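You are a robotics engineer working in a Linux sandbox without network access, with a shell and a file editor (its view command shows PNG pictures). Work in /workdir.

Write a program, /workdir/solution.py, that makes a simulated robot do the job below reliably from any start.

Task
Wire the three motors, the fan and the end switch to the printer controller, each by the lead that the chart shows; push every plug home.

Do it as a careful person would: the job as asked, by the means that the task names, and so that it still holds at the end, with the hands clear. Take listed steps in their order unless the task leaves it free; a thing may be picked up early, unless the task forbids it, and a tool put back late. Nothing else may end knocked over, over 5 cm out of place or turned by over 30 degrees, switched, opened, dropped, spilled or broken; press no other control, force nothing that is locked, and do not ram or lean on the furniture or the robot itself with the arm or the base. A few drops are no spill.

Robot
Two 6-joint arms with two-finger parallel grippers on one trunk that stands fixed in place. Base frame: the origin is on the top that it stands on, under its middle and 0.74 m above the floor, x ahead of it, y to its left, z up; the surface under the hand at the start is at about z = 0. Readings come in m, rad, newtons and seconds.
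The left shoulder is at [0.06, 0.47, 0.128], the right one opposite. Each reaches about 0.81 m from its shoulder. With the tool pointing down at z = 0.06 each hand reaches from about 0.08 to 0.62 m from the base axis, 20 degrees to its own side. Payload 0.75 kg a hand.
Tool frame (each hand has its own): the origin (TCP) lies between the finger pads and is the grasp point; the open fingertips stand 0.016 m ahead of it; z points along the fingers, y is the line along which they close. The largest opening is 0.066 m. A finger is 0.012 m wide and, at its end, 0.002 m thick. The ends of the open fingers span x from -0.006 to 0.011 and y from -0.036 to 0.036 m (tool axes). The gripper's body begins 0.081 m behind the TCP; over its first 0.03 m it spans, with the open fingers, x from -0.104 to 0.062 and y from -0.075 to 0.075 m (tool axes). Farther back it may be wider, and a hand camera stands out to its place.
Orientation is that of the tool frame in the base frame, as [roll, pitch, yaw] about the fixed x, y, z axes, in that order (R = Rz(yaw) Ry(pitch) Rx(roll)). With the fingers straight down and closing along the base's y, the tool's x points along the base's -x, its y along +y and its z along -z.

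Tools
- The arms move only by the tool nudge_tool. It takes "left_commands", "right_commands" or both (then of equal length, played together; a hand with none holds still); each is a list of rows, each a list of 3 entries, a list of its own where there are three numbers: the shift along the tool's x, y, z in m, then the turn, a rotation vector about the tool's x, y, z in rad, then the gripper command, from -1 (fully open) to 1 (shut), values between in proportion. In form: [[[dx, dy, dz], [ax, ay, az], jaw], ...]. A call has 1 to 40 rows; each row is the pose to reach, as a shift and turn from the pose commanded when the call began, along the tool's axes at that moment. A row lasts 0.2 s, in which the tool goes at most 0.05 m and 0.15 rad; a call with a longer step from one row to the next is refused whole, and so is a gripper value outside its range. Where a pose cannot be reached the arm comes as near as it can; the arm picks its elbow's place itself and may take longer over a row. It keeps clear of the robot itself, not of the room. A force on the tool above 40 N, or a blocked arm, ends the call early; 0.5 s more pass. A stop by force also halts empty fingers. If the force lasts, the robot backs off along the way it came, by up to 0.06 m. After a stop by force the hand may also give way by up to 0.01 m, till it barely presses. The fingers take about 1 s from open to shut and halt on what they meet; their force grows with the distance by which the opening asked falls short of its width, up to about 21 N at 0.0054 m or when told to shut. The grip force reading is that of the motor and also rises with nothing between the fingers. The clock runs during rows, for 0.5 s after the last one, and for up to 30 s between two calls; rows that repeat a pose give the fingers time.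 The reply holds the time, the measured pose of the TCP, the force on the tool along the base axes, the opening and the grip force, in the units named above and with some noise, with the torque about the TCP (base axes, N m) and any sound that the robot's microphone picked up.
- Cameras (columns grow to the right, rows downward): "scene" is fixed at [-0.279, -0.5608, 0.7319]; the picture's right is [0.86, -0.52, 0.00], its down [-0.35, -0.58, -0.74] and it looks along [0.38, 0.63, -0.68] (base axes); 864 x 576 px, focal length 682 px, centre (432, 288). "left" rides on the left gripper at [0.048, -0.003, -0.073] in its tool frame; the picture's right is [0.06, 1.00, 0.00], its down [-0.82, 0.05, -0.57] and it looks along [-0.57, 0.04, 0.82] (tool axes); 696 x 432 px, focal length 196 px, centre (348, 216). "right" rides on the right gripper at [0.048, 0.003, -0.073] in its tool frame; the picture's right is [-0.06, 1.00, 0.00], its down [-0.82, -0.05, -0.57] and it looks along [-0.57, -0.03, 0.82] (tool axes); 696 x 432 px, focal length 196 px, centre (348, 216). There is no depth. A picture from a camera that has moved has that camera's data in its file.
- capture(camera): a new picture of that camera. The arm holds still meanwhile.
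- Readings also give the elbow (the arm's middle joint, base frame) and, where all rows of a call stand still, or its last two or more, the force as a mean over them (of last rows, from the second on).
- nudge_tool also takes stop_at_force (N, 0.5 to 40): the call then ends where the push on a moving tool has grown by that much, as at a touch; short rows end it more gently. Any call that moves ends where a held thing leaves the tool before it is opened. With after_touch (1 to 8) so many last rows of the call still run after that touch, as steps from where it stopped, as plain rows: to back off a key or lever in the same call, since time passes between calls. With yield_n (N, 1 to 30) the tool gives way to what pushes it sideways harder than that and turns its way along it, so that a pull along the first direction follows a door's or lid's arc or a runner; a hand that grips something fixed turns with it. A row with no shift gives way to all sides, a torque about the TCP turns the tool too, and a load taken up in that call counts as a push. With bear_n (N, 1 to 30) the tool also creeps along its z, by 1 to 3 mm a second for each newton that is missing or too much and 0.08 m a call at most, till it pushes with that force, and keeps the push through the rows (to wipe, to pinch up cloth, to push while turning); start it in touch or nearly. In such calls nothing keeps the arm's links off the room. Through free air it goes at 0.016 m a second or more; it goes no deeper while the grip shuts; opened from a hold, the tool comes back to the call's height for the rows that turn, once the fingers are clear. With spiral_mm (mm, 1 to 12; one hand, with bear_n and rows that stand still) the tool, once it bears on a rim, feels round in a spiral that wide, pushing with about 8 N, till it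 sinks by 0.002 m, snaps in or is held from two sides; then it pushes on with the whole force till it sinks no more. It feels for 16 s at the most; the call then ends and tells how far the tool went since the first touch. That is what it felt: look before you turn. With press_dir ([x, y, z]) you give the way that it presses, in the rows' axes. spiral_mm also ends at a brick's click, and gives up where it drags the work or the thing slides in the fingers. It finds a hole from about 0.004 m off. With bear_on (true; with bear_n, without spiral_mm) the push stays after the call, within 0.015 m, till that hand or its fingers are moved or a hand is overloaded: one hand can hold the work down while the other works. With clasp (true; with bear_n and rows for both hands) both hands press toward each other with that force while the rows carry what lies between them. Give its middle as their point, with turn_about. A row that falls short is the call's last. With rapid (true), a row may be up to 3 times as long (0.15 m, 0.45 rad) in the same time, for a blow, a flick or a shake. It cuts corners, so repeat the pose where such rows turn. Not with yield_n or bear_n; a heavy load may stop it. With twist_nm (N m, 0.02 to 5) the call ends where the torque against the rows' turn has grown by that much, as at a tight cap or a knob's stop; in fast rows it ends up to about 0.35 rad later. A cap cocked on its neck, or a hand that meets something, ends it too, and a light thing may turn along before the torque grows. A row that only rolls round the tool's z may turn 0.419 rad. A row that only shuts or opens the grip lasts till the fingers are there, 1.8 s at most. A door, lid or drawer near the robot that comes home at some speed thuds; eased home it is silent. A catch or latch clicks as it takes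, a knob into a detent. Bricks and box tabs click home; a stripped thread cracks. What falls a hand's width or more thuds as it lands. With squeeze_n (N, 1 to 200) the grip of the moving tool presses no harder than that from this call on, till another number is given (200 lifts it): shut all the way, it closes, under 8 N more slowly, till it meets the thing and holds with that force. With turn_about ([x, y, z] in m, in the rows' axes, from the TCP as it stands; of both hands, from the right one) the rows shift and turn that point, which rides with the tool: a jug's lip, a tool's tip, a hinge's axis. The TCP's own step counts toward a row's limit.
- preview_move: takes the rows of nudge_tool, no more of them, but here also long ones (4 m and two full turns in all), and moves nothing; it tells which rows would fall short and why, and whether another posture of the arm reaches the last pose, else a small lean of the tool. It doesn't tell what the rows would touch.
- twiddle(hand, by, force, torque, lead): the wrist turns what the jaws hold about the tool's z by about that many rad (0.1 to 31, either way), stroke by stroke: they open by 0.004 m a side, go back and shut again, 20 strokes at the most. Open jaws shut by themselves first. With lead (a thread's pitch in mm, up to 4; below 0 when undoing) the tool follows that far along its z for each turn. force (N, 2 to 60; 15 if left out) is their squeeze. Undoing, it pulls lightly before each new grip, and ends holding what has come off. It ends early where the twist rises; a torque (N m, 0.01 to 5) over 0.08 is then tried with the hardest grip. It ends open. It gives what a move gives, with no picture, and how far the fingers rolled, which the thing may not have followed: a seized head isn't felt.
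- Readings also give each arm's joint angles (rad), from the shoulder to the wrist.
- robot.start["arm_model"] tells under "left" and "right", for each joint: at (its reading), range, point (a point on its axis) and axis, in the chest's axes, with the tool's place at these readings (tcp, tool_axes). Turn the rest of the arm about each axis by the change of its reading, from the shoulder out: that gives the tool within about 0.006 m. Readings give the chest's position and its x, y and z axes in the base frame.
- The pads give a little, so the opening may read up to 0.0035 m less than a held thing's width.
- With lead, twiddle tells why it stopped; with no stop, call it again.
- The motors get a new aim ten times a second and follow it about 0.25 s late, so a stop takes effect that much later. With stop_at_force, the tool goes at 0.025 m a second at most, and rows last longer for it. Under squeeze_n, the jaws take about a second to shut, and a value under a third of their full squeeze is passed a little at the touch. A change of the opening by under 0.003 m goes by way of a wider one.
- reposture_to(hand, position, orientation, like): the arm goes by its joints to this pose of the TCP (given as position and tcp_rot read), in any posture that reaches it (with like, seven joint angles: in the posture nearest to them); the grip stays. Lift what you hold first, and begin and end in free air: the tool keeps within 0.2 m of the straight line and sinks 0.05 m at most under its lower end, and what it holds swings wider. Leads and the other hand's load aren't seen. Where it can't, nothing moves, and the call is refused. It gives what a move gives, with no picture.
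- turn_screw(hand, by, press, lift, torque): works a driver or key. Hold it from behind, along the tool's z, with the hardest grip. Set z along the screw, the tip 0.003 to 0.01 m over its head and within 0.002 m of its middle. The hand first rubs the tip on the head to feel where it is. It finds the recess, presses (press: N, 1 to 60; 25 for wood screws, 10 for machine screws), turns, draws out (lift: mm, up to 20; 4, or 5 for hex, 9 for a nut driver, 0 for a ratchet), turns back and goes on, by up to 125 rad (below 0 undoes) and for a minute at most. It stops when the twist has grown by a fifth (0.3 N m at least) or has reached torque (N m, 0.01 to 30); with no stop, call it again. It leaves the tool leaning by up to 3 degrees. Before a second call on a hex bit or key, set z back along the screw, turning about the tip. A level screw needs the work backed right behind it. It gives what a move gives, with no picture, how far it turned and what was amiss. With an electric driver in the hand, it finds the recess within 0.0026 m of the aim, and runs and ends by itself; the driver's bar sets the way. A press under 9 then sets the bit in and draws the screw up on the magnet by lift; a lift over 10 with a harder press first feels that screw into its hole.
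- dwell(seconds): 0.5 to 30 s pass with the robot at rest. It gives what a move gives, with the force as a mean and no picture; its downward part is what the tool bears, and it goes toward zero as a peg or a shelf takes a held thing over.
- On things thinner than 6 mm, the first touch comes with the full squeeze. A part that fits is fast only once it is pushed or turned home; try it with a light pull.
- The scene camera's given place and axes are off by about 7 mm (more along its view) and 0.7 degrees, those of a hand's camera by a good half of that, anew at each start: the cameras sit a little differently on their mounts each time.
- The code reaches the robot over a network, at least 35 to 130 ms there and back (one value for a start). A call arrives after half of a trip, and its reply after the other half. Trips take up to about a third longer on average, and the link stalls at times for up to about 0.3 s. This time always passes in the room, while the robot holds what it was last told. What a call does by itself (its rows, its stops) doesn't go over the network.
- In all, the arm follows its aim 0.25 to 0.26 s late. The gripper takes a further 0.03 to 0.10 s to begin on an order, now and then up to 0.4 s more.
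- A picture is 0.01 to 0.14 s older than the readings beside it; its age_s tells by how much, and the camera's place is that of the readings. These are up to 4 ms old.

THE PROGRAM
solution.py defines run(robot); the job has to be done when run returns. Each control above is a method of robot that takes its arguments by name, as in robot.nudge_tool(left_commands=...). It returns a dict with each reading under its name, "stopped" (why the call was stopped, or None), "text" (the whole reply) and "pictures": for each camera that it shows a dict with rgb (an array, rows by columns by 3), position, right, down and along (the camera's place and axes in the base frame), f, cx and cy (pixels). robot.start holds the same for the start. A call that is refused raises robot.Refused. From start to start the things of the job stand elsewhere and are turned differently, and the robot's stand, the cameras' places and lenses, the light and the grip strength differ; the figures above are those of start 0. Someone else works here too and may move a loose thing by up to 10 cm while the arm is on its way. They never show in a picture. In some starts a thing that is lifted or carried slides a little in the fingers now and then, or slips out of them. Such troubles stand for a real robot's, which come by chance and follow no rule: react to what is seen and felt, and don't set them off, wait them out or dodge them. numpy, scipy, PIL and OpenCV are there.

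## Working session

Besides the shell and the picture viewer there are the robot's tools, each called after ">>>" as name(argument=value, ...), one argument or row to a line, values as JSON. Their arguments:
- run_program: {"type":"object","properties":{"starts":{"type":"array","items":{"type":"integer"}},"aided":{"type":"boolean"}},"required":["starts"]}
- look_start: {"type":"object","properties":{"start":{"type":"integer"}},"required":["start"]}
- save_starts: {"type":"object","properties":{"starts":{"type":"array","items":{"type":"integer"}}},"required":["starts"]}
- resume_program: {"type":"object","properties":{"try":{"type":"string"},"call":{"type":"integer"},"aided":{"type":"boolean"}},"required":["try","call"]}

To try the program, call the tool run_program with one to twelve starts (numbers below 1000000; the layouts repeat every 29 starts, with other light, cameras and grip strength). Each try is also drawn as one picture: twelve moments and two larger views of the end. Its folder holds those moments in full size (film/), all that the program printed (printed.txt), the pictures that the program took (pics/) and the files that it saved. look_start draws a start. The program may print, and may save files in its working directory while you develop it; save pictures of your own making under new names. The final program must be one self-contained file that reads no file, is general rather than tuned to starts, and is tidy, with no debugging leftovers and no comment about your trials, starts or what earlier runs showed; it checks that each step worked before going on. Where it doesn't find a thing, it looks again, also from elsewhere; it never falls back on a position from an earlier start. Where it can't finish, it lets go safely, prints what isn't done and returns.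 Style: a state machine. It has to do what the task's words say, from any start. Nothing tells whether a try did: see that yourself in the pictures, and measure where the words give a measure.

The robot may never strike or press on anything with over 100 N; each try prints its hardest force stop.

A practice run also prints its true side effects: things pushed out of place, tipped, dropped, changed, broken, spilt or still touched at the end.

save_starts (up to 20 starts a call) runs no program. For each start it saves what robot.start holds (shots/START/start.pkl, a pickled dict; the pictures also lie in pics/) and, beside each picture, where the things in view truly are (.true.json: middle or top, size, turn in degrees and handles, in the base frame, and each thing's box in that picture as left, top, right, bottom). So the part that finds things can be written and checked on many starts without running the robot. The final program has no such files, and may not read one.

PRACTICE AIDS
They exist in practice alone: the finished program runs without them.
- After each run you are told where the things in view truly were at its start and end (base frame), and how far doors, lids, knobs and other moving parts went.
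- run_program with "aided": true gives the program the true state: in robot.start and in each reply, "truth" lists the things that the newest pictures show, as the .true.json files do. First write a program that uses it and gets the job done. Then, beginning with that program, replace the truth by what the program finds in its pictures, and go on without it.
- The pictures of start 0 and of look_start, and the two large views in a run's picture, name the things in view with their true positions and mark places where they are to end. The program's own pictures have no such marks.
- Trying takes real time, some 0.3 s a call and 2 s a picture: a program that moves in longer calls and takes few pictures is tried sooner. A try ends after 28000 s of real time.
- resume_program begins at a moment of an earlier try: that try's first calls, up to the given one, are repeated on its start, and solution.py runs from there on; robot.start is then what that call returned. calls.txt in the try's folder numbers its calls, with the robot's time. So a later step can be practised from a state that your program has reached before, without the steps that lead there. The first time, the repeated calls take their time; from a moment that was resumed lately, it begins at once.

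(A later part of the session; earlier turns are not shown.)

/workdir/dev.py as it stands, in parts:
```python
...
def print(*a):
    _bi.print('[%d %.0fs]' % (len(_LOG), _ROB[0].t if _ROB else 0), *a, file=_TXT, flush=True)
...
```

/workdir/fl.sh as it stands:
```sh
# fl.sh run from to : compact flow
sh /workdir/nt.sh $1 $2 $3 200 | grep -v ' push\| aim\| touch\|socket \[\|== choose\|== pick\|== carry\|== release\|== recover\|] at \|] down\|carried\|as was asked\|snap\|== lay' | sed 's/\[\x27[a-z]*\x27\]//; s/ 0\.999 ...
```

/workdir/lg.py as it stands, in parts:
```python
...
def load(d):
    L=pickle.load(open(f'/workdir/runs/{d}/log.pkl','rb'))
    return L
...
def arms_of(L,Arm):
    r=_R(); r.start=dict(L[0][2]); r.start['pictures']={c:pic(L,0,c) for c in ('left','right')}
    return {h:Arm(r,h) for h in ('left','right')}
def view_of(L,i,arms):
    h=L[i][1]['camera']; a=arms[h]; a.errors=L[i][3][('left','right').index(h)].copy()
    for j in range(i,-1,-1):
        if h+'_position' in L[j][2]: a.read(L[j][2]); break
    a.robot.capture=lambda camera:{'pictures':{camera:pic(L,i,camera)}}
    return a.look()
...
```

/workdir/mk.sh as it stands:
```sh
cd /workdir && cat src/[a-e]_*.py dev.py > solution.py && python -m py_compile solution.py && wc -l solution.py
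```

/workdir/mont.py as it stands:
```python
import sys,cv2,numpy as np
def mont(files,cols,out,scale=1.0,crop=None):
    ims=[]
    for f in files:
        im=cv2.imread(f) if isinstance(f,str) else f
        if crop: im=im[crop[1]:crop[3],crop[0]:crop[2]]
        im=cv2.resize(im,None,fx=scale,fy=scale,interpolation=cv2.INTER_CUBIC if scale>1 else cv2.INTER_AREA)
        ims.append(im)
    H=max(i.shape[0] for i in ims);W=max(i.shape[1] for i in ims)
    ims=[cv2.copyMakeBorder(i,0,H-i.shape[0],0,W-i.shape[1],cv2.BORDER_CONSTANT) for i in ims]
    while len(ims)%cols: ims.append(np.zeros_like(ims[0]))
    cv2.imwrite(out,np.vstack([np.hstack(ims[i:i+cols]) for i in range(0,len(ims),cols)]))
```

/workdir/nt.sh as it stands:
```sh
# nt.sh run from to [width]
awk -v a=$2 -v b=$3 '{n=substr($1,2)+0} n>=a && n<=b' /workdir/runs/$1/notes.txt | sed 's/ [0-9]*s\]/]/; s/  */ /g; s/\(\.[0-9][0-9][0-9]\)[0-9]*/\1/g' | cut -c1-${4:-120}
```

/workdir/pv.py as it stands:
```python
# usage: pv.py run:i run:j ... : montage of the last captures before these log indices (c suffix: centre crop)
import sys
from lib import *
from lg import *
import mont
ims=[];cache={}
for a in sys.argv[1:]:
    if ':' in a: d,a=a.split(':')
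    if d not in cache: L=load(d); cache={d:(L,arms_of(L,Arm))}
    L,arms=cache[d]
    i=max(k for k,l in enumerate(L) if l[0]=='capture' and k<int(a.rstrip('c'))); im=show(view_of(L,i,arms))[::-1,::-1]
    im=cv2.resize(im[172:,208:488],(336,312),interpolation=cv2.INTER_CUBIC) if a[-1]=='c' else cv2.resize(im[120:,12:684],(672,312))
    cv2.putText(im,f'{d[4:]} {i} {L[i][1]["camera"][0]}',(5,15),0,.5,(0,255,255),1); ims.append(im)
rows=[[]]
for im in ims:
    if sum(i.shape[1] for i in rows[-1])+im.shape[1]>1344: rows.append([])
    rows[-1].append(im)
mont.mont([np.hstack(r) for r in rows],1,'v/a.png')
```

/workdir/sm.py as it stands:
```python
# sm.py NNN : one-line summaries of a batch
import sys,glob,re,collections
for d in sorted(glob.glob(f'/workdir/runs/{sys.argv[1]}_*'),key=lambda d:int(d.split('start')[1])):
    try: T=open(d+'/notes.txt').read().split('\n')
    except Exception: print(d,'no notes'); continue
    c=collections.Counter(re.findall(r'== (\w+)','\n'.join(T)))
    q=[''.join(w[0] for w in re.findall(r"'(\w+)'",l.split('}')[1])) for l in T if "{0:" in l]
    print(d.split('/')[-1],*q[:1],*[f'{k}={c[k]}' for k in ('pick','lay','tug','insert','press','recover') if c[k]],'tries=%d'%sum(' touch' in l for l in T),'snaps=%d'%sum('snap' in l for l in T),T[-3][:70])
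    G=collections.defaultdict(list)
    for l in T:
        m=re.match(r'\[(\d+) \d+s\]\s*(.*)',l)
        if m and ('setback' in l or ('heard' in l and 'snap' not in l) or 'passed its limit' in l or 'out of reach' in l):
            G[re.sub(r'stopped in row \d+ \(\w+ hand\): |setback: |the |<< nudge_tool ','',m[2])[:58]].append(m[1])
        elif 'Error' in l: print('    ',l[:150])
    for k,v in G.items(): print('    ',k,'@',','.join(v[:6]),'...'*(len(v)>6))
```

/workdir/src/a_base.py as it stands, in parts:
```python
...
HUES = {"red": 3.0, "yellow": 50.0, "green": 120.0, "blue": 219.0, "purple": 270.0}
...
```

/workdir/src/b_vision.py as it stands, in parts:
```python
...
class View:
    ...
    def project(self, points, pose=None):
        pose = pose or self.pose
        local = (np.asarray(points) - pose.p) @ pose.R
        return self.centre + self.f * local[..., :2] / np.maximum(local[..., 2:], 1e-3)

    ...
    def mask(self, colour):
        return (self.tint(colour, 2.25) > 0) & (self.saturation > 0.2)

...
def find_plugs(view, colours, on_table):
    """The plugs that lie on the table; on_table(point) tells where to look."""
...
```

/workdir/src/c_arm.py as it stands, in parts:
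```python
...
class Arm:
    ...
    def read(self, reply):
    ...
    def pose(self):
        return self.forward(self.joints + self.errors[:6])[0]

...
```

```bash
cd /workdir; ls runs | tail -12; python sm.py 012; sh fl.sh 012_start4 0 140
```

```text
010_start0
010_start1
010_start2
011_start0
012_start1
012_start2
012_start3
012_start4
012_start6
012_start7
012_start8
012_start9
012_start1 rypgbr pick=25 lay=12 tug=28 insert=12 recover=31 tries=12 snaps=11 [1556 2010s] Not plugged in: X motor, STOP port, FAN port
     right hand was stopped: arm was blocked; commanded pose is @ 106,154,287,662,898 
     fingers didn't close on cable @ 218,315,343,369,395,421 ...
     ['heard: pop'] @ 243,858 
     yellow lead can't be taken anywhere @ 477 
     purple lead can't be taken anywhere @ 830,1007 
     fingers didn't close on plug alone @ 1401 
     no plug is seen between fingers @ 1436 
012_start2 gbrpyg pick=18 lay=7 tug=20 insert=13 recover=22 tries=13 snaps=12 [1535 2205s] Not plugged in: Z port, Y port
     left hand was stopped: arm was blocked; commanded pose is  @ 140,189,515 
     fingers didn't close on cable @ 270,299,328,357,386,415 ...
     ['heard: pop'] @ 475,605,1182 
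     ['force on tool passed its limit at 63 N (readings are fro @ 936 
     right hand was stopped: force on tool passed its limit at  @ 936 
     right hand was stopped: arm was blocked; commanded pose is @ 1045,1351 
012_start3 rypgbr pick=20 lay=13 tug=29 insert=13 recover=24 tries=13 snaps=12 [1536 2285s] Not plugged in: X port, Y port
     lead can't be lifted aside @ 100 
     right hand has no way to [ 0.22 -0.15  0.2 ] @ 179 
     right hand was stopped: arm was blocked; commanded pose is @ 293 
     fingers didn't close on cable @ 320,346,372,398,424,805 ...
     ['heard: pop'] @ 469,982,1073,1140 
     left hand was stopped: arm was blocked; commanded pose is  @ 673,721,1045,1112 
012_start4 rypgrb pick=29 lay=16 tug=29 insert=15 recover=31 tries=14 snaps=12 [1858 2564s] Not plugged in: Y port, STOP port, FAN port, fan
     right hand was stopped: arm was blocked; commanded pose is @ 148,738,1135 
     right hand was stopped: arm was blocked (hand on something @ 198 
     fingers didn't close on plug alone @ 426,485,547,606 
     fingers didn't close on cable @ 637,666,765,792,820,846 ...
     purple lead can't be taken anywhere @ 931,1068 
     ['heard: pop'] @ 1096,1456,1773 
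     left hand was stopped: arm was blocked; commanded pose is  @ 1407,1457,1572,1832 
012_start6 rypgbr pick=12 lay=5 tug=11 insert=8 recover=39 tries=8 snaps=8 
     left hand was stopped: arm was blocked; commanded pose is  @ 346 
     fingers didn't close on cable @ 376,409,438,467,496,525 ...
     ['heard: pop'] @ 614,714 
     right hand was stopped: arm was blocked; commanded pose is @ 655,759 
     left hand has no way to [0.22 0.15 0.2 ] @ 790,794,798,802,806,810 ...
     left hand has no way to [0.44 0.52 0.22] @ 850,854,858,862,866,870 ...
012_start7 rypgrb pick=19 lay=9 tug=12 insert=15 recover=12 tries=14 snaps=13 [1148 1530s] Not plugged in: Y port
     ['force on tool passed its limit at 60 N (readings are fro @ 86 
     left hand was stopped: force on tool passed its limit at 6 @ 86 
     right hand was stopped: arm was blocked; commanded pose is @ 288 
     ['heard: pop'] @ 313,933,1022,1109 
     fingers didn't close on cable @ 316,786,815,844,873,902 
     left hand was stopped: arm was blocked; commanded pose is  @ 607,656,972,1081 
     ["right hand out of reach, approached as far as arm can: r @ 704 
012_start8 rypgbr pick=9 lay=4 tug=2 insert=5 recover=39 tries=5 snaps=5 
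     ['force on tool passed its limit at 50 N (readings are fro @ 93 
     left hand was stopped: force on tool passed its limit at 5 @ 93 
     right hand was stopped: arm was blocked; commanded pose is @ 251 
     ['heard: pop'] @ 277 
     fingers didn't close on cable @ 279 
     right hand has no way to [ 0.22 -0.15  0.2 ] @ 406 
     right hand has no way to [ 0.22 -0.36  0.2 ] @ 410,414,418,422,426,430 ...
012_start9 rypgbr pick=17 lay=5 tug=25 insert=14 recover=28 tries=13 snaps=12 [1429 2031s] Not plugged in: Z port, Y port
     left hand was stopped: arm was blocked; commanded pose is  @ 320,770,819 
     fingers didn't close on cable @ 350,379,408,437,466,495 ...
     ['heard: pop'] @ 555,632 
     right hand was stopped: arm was blocked; commanded pose is @ 602,672 
     green lead can't be taken anywhere @ 703 
     blue lead can't be taken anywhere @ 1108 
     ['heard: thud', 'held thing left tool; commanded pose is n @ 1272 
     left hand was stopped: held thing left tool; commanded pos @ 1272 
[1] == find_sockets [] None None
[37] == read_chart [] None right
[45] == plan [] None left
[55] {0: 'red', 1: 'blue', 2: 'red', 3: 'green', 4: 'blue', 5: 'purple', 6: 'yellow', 7: 'green', 8: 'yellow', 9: 'purple'} ['red', 'ye
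[55] plugs [<red 0.163 -0.097 z6.1 yaw24 s0.83>, <red 0.195 -0.171 z6.1 yaw23 s0.85>] [(0.0, False), (0.0, False)]
[63] plugs [<red 0.163 -0.098 z6.1 yaw24 s0.85>, <red 0.195 -0.172 z6.0 yaw22 s0.83>] [(0.0, False), (0.0, False)]
[66] near <red 0.195 -0.172 z6.3 yaw23 s0.85> (0.0, False)
[72] width 0.014 [0.7 0. 3.5]
[73] held [ 1.858 -0.756 13.031] [-0.303 1.322 21.649] -0.254
[76] lay at [0.182 0.054 0.006] 0.0
[88] plugs [<red 0.185 0.050 z5.7 yaw33 s0.85>, <red 0.171 -0.090 z6.5 yaw-53 s0.83>] [(0.0, False), (0.0, False)]
[91] near <red 0.185 0.050 z6.8 yaw32 s0.80> (0.0, False)
[97] width 0.015 [ 0.6 -2.9 5. ]
[98] held [ 1.554 -0.596 12.349] [-0.58 1.945 32.314] -0.287
[100] == set_aside  None left
[118] plugs [<yellow 0.231 -0.267 z6.2 yaw-10 s0.80>, <yellow 0.216 -0.346 z6.3 yaw-10 s0.75>] [(0.0, False), (0.0, False)]
[121] near <yellow 0.230 -0.268 z7.0 yaw-11 s0.86> (0.0, False)
[127] width 0.015 [-0.4 2. 10.2]
[128] held [ 1.445 -0.737 11.211] [ 0.484 1.223 -9.797] -0.289
[130] tip [ 3.117 0.663 -3.925] 21.603
[133] == insert  6 right
[136] held [ 1.43 -0.72 11.061] [ 0.414 0.113 -0.696] -0.287
[136] tip [ 3.135 0.672 -4.083] 21.385
```

```bash
cd /workdir; python - <<'E'
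from lg import *
L=load('012_start4')
for i in range(55,66):
    n,kw,r,_=L[i]
    print(i,n,list(kw),r['text'][:330].replace('\n',' | '))
E
```

```text
55 preview_move ['left_commands'] every row is in reach
56 nudge_tool ['left_commands'] time_s: 86.9 | left_position: [0.1668, -0.0867, 0.0589] | left_tcp_rot: [-3.081, 0.339, 0.485] | left_ft_force: [0.3, -1.7, 2.9] | left_ft_torque: [0.19, -0.03, -0.07] | left_width: 0.0254 | left_finger_force: 0.0 | left_joint angles: [1.262, 0.853, 0.0, 0.831, 0.344, 1.466, -1.442] | left_elbow: [0.1393, 0.2184, 0.2816] | right_position: [0.2156
57 capture ['camera'] taken
58 preview_move ['left_commands'] every row is in reach
59 nudge_tool ['left_commands'] time_s: 96.0 | left_position: [0.2158, 0.3621, 0.202] | left_tcp_rot: [3.126, -0.175, -3.079] | left_ft_force: [3.9, -3.3, 0.8] | left_mean force: [4.36, -2.48, 1.23] | left_ft_torque: [-0.06, -0.21, 0.01] | left_width: 0.0254 | left_finger_force: 0.0 | left_joint angles: [0.518, -0.459, 0.0, 2.112, 0.084, 1.644, 0.578] | left_elbow: [-0.0094, 0.
60 preview_move ['right_commands'] every row is in reach
61 nudge_tool ['right_commands'] time_s: 98.5 | left_position: [0.2154, 0.3625, 0.2015] | left_tcp_rot: [3.124, -0.176, -3.075] | left_ft_force: [4.0, -2.0, 2.1] | left_mean force: [3.55, -2.87, 1.72] | left_ft_torque: [-0.03, -0.08, -0.01] | left_width: 0.0254 | left_finger_force: 0.1 | left_joint angles: [0.518, -0.461, 0.0, 2.115, 0.084, 1.644, 0.581] | left_elbow: [-0.0094, 
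62 capture ['camera'] taken
63 preview_move ['right_commands'] every row is in reach
64 nudge_tool ['right_commands'] time_s: 104.4 | left_position: [0.2147, 0.3631, 0.2012] | left_tcp_rot: [3.124, -0.178, -3.074] | left_ft_force: [2.9, -2.5, 1.4] | left_ft_torque: [0.05, -0.09, -0.01] | left_width: 0.0254 | left_finger_force: 0.0 | left_joint angles: [0.517, -0.461, 0.0, 2.117, 0.084, 1.644, 0.581] | left_elbow: [-0.01, 0.5106, 0.4231] | right_position: [0.1936
65 capture ['camera'] taken
```

```bash
cd /workdir; cat lib.py; sh mk.sh; python pv.py 012_start4:58c 66c 58
```

```text
import glob,pickle,sys
for _f in sorted(glob.glob('/workdir/src/[a-y]_*.py')): exec(compile(open(_f).read(),_f,'exec'))
np.set_printoptions(linewidth=200,suppress=True,precision=4)
1448 solution.py
```

View /workdir/v/a.png

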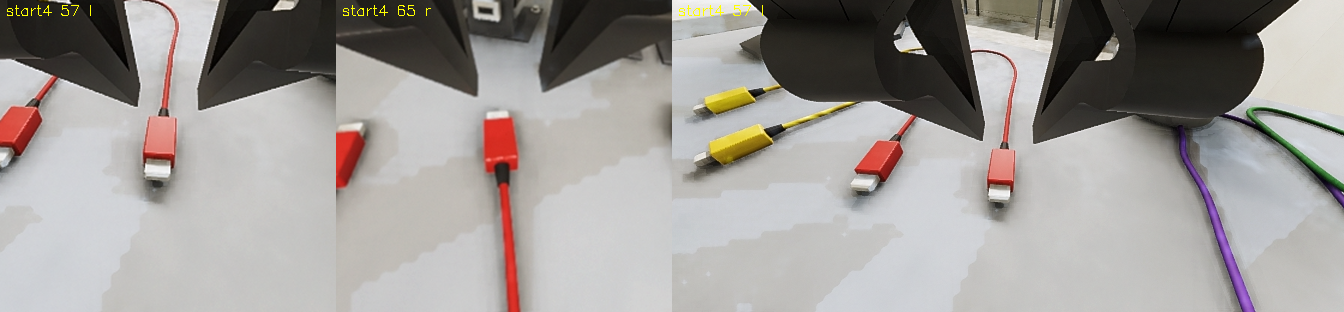

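```bash
cd /workdir; cat > dbg1.py <<'E'
from lib import *
from lg import *
L=load('012_start4'); arms=arms_of(L,Arm)
v=view_of(L,57,arms)
p=v.project(np.array([0.163,-0.098,0.012])).astype(int)
print(p, v.rgb[p[1],p[0]], v.saturation[p[1]-3:p[1]+3,p[0]-3:p[0]+3].round(2))
m=v.mask('red'); print(np.percentile(v.saturation[m],[10,30,50,70,90]))
for pl in find_plugs(v,HUES,lambda p:p[...,0]<0.28): print(pl.colour,pl.pose.p,pl.score)
E
python dbg1.py; sh fl.sh 012_start2 50 140
```

```text
[351 148] [1.1351 0.7326 0.6872] [[0.37 0.37 0.37 0.36 0.37 0.37]
 [0.36 0.36 0.36 0.36 0.36 0.36]
 [0.36 0.36 0.36 0.36 0.35 0.35]
 [0.35 0.35 0.36 0.35 0.35 0.35]
 [0.35 0.35 0.35 0.35 0.35 0.35]
 [0.35 0.35 0.34 0.34 0.34 0.34]]
[0.3039 0.3919 0.504  0.6203 0.7032]
red [ 0.1954 -0.1726  0.0062] 0.5981368652935628
yellow [ 0.2316 -0.269   0.0063] 0.8437396468028857
yellow [ 0.2173 -0.3472  0.0065] 0.8604446153456982
[78] plugs [<green 0.108 0.063 z5.6 yaw-8 s0.62>, <green 0.123 0.143 z5.9 yaw-10 s0.77>] [(0.0, False), (0.0, False)]
[81] near <green 0.108 0.063 z6.3 yaw-11 s0.81> (0.0, False)
[87] width 0.015 [ 0.2 -0.6 4.8]
[88] held [ 3.212 -0.38 13.047] [ -0.107 3.552 -11.724] 0.985 -0.254
[90] == set_aside  None right
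[108] plugs [<blue 0.243 0.223 z6.1 yaw3 s0.81>, <blue 0.239 0.303 z5.7 yaw2 s0.81>] [(0.0, False), (0.0, False)]
[111] near <blue 0.243 0.223 z5.5 yaw3 s0.82> (0.0, False)
[117] width 0.015 [ 0.6 -2.3 5.1]
[118] held [ 3.445 0.054 14.076] [-0.188 2.618 2.788] 0.993 -0.272
[120] tip [ 3.924 -0.028 -0.423] 23.040
[123] == insert  4 left
[126] held [ 3.276 0.11 14.128] [-0.135 -0.258 0.55 ] 0.915 -0.273
[126] tip [ 3.747 -0.089 -0.447] 22.951
[140] << nudge_tool ['stopped in row 1 (left hand): the arm was blocked; the commanded pose is now the measured one']
[140] setback: the left hand was stopped: stopped in row 1 (left hand): the arm was blocked; the commanded pose is now the measured one
```

```bash
cd /workdir; cat > miss.py <<'E'
# miss.py NNN : hover pictures in pick that gave no 'near'
import sys,glob,re
for d in sorted(glob.glob(f'/workdir/runs/{sys.argv[1]}_*')):
    T=open(d+'/notes.txt').read().split('\n'); out=[]
    for a,b in zip(T,T[1:]):
        if '== pick' in a and '== choose' in b: out.append(re.match(r'\[(\d+)',b)[1]+':'+re.findall(r"'(\w+)'",a)[0])
    print(d.split('/')[-1],out)
E
python miss.py 012
```

```text
012_start1 []
012_start2 []
012_start3 []
012_start4 ['58:red']
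012_start6 []
012_start7 []
012_start8 []
012_start9 []
```

```bash
cd /workdir; grep -n "green" runs/012_start2/notes.txt | grep "plugs\|near" | cut -c1-170 | head -30; grep -h "plugs \|near " runs/012_*/notes.txt | grep -c "s0.[2-4]"
```

```text
6:[78 112s] plugs [<green 0.108 0.063 z5.6 yaw-8 s0.62>, <green 0.123 0.143 z5.9 yaw-10 s0.77>] [(0.0, False), (0.0, False)]
8:[81 120s] near <green 0.108 0.063 z6.3 yaw-11 s0.81> (0.0, False)
367:[922 1324s] plugs [<green 0.430 -0.442 z6.0 yaw61 s0.82>, <green 0.571 -0.593 z5.5 yaw9 s0.72>] [(0.0, False), (0.0, False)]
369:[925 1329s] near <green 0.430 -0.441 z5.5 yaw61 s0.80> (0.0, False)
380:[949 1364s] plugs [<green 0.239 -0.168 z6.2 yaw101 s0.83>, <green 0.496 -0.496 z8.4 yaw-51 s0.84 EDGE>] [(0.0, False), (0.0, False)]
382:[952 1372s] near <green 0.239 -0.168 z6.3 yaw99 s0.78> (0.0, False)
391:[1010 1460s] plugs [<green 0.199 -0.183 z6.0 yaw25 s0.86>] [(0.0, False)]
393:[1015 1467s] near <green 0.199 -0.183 z6.4 yaw26 s0.81> (0.0, False)
418:[1081 1560s] plugs [<green 0.278 0.009 z6.6 yaw95 s0.23>, <green 0.279 0.046 z8.2 yaw-95 s0.29 EDGE>] [(0.0, False), (0.0, False)]
425:[1126 1634s] plugs [<green 0.278 0.010 z6.8 yaw92 s0.24>, <green 0.279 0.046 z8.2 yaw-95 s0.30 EDGE>] [(0.0, False), (0.0, False)]
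432:[1171 1705s] plugs [<green 0.278 0.010 z7.0 yaw93 s0.27>, <green 0.278 0.046 z8.4 yaw-91 s0.34 EDGE>] [(0.0, False), (0.0, False)]
441:[1236 1797s] plugs [<green 0.166 0.012 z5.5 yaw-4 s0.85>] [(0.0, False)]
443:[1241 1804s] near <green 0.166 0.011 z6.8 yaw-4 s0.78> (0.0, False)
467:[1274 1841s] plugs [<green 0.105 -0.286 z9.3 yaw-37 s0.56 EDGE>] [(0.0, False)]
469:[1277 1849s] near <green 0.104 -0.286 z5.0 yaw-39 s0.84> (0.0, False)
478:[1298 1875s] plugs [<green 0.137 -0.262 z8.9 yaw-21 s0.81 EDGE>] [(0.0, False)]
480:[1301 1884s] near <green 0.137 -0.262 z5.3 yaw-22 s0.77> (0.0, False)
490:[1322 1910s] plugs [<green 0.163 -0.311 z5.8 yaw-7 s0.81>] [(0.0, False)]
492:[1326 1914s] near <green 0.163 -0.311 z5.5 yaw-7 s0.81> (0.0, False)
515:[1370 1970s] plugs [<green 0.277 0.049 z8.7 yaw-92 s0.25 EDGE>] [(0.0, False)]
522:[1398 2013s] plugs [<green 0.278 0.045 z8.4 yaw-92 s0.29 EDGE>] [(0.0, True)]
529:[1429 2061s] plugs [<green 0.278 0.045 z8.2 yaw-94 s0.35 EDGE>] [(-0.004, False)]
536:[1462 2112s] plugs [<green 0.278 0.045 z8.5 yaw-90 s0.27 EDGE>] [(0.0, False)]
543:[1495 2162s] plugs [<green 0.278 0.045 z8.2 yaw-90 s0.32 EDGE>] [(-0.004, False)]
164
```

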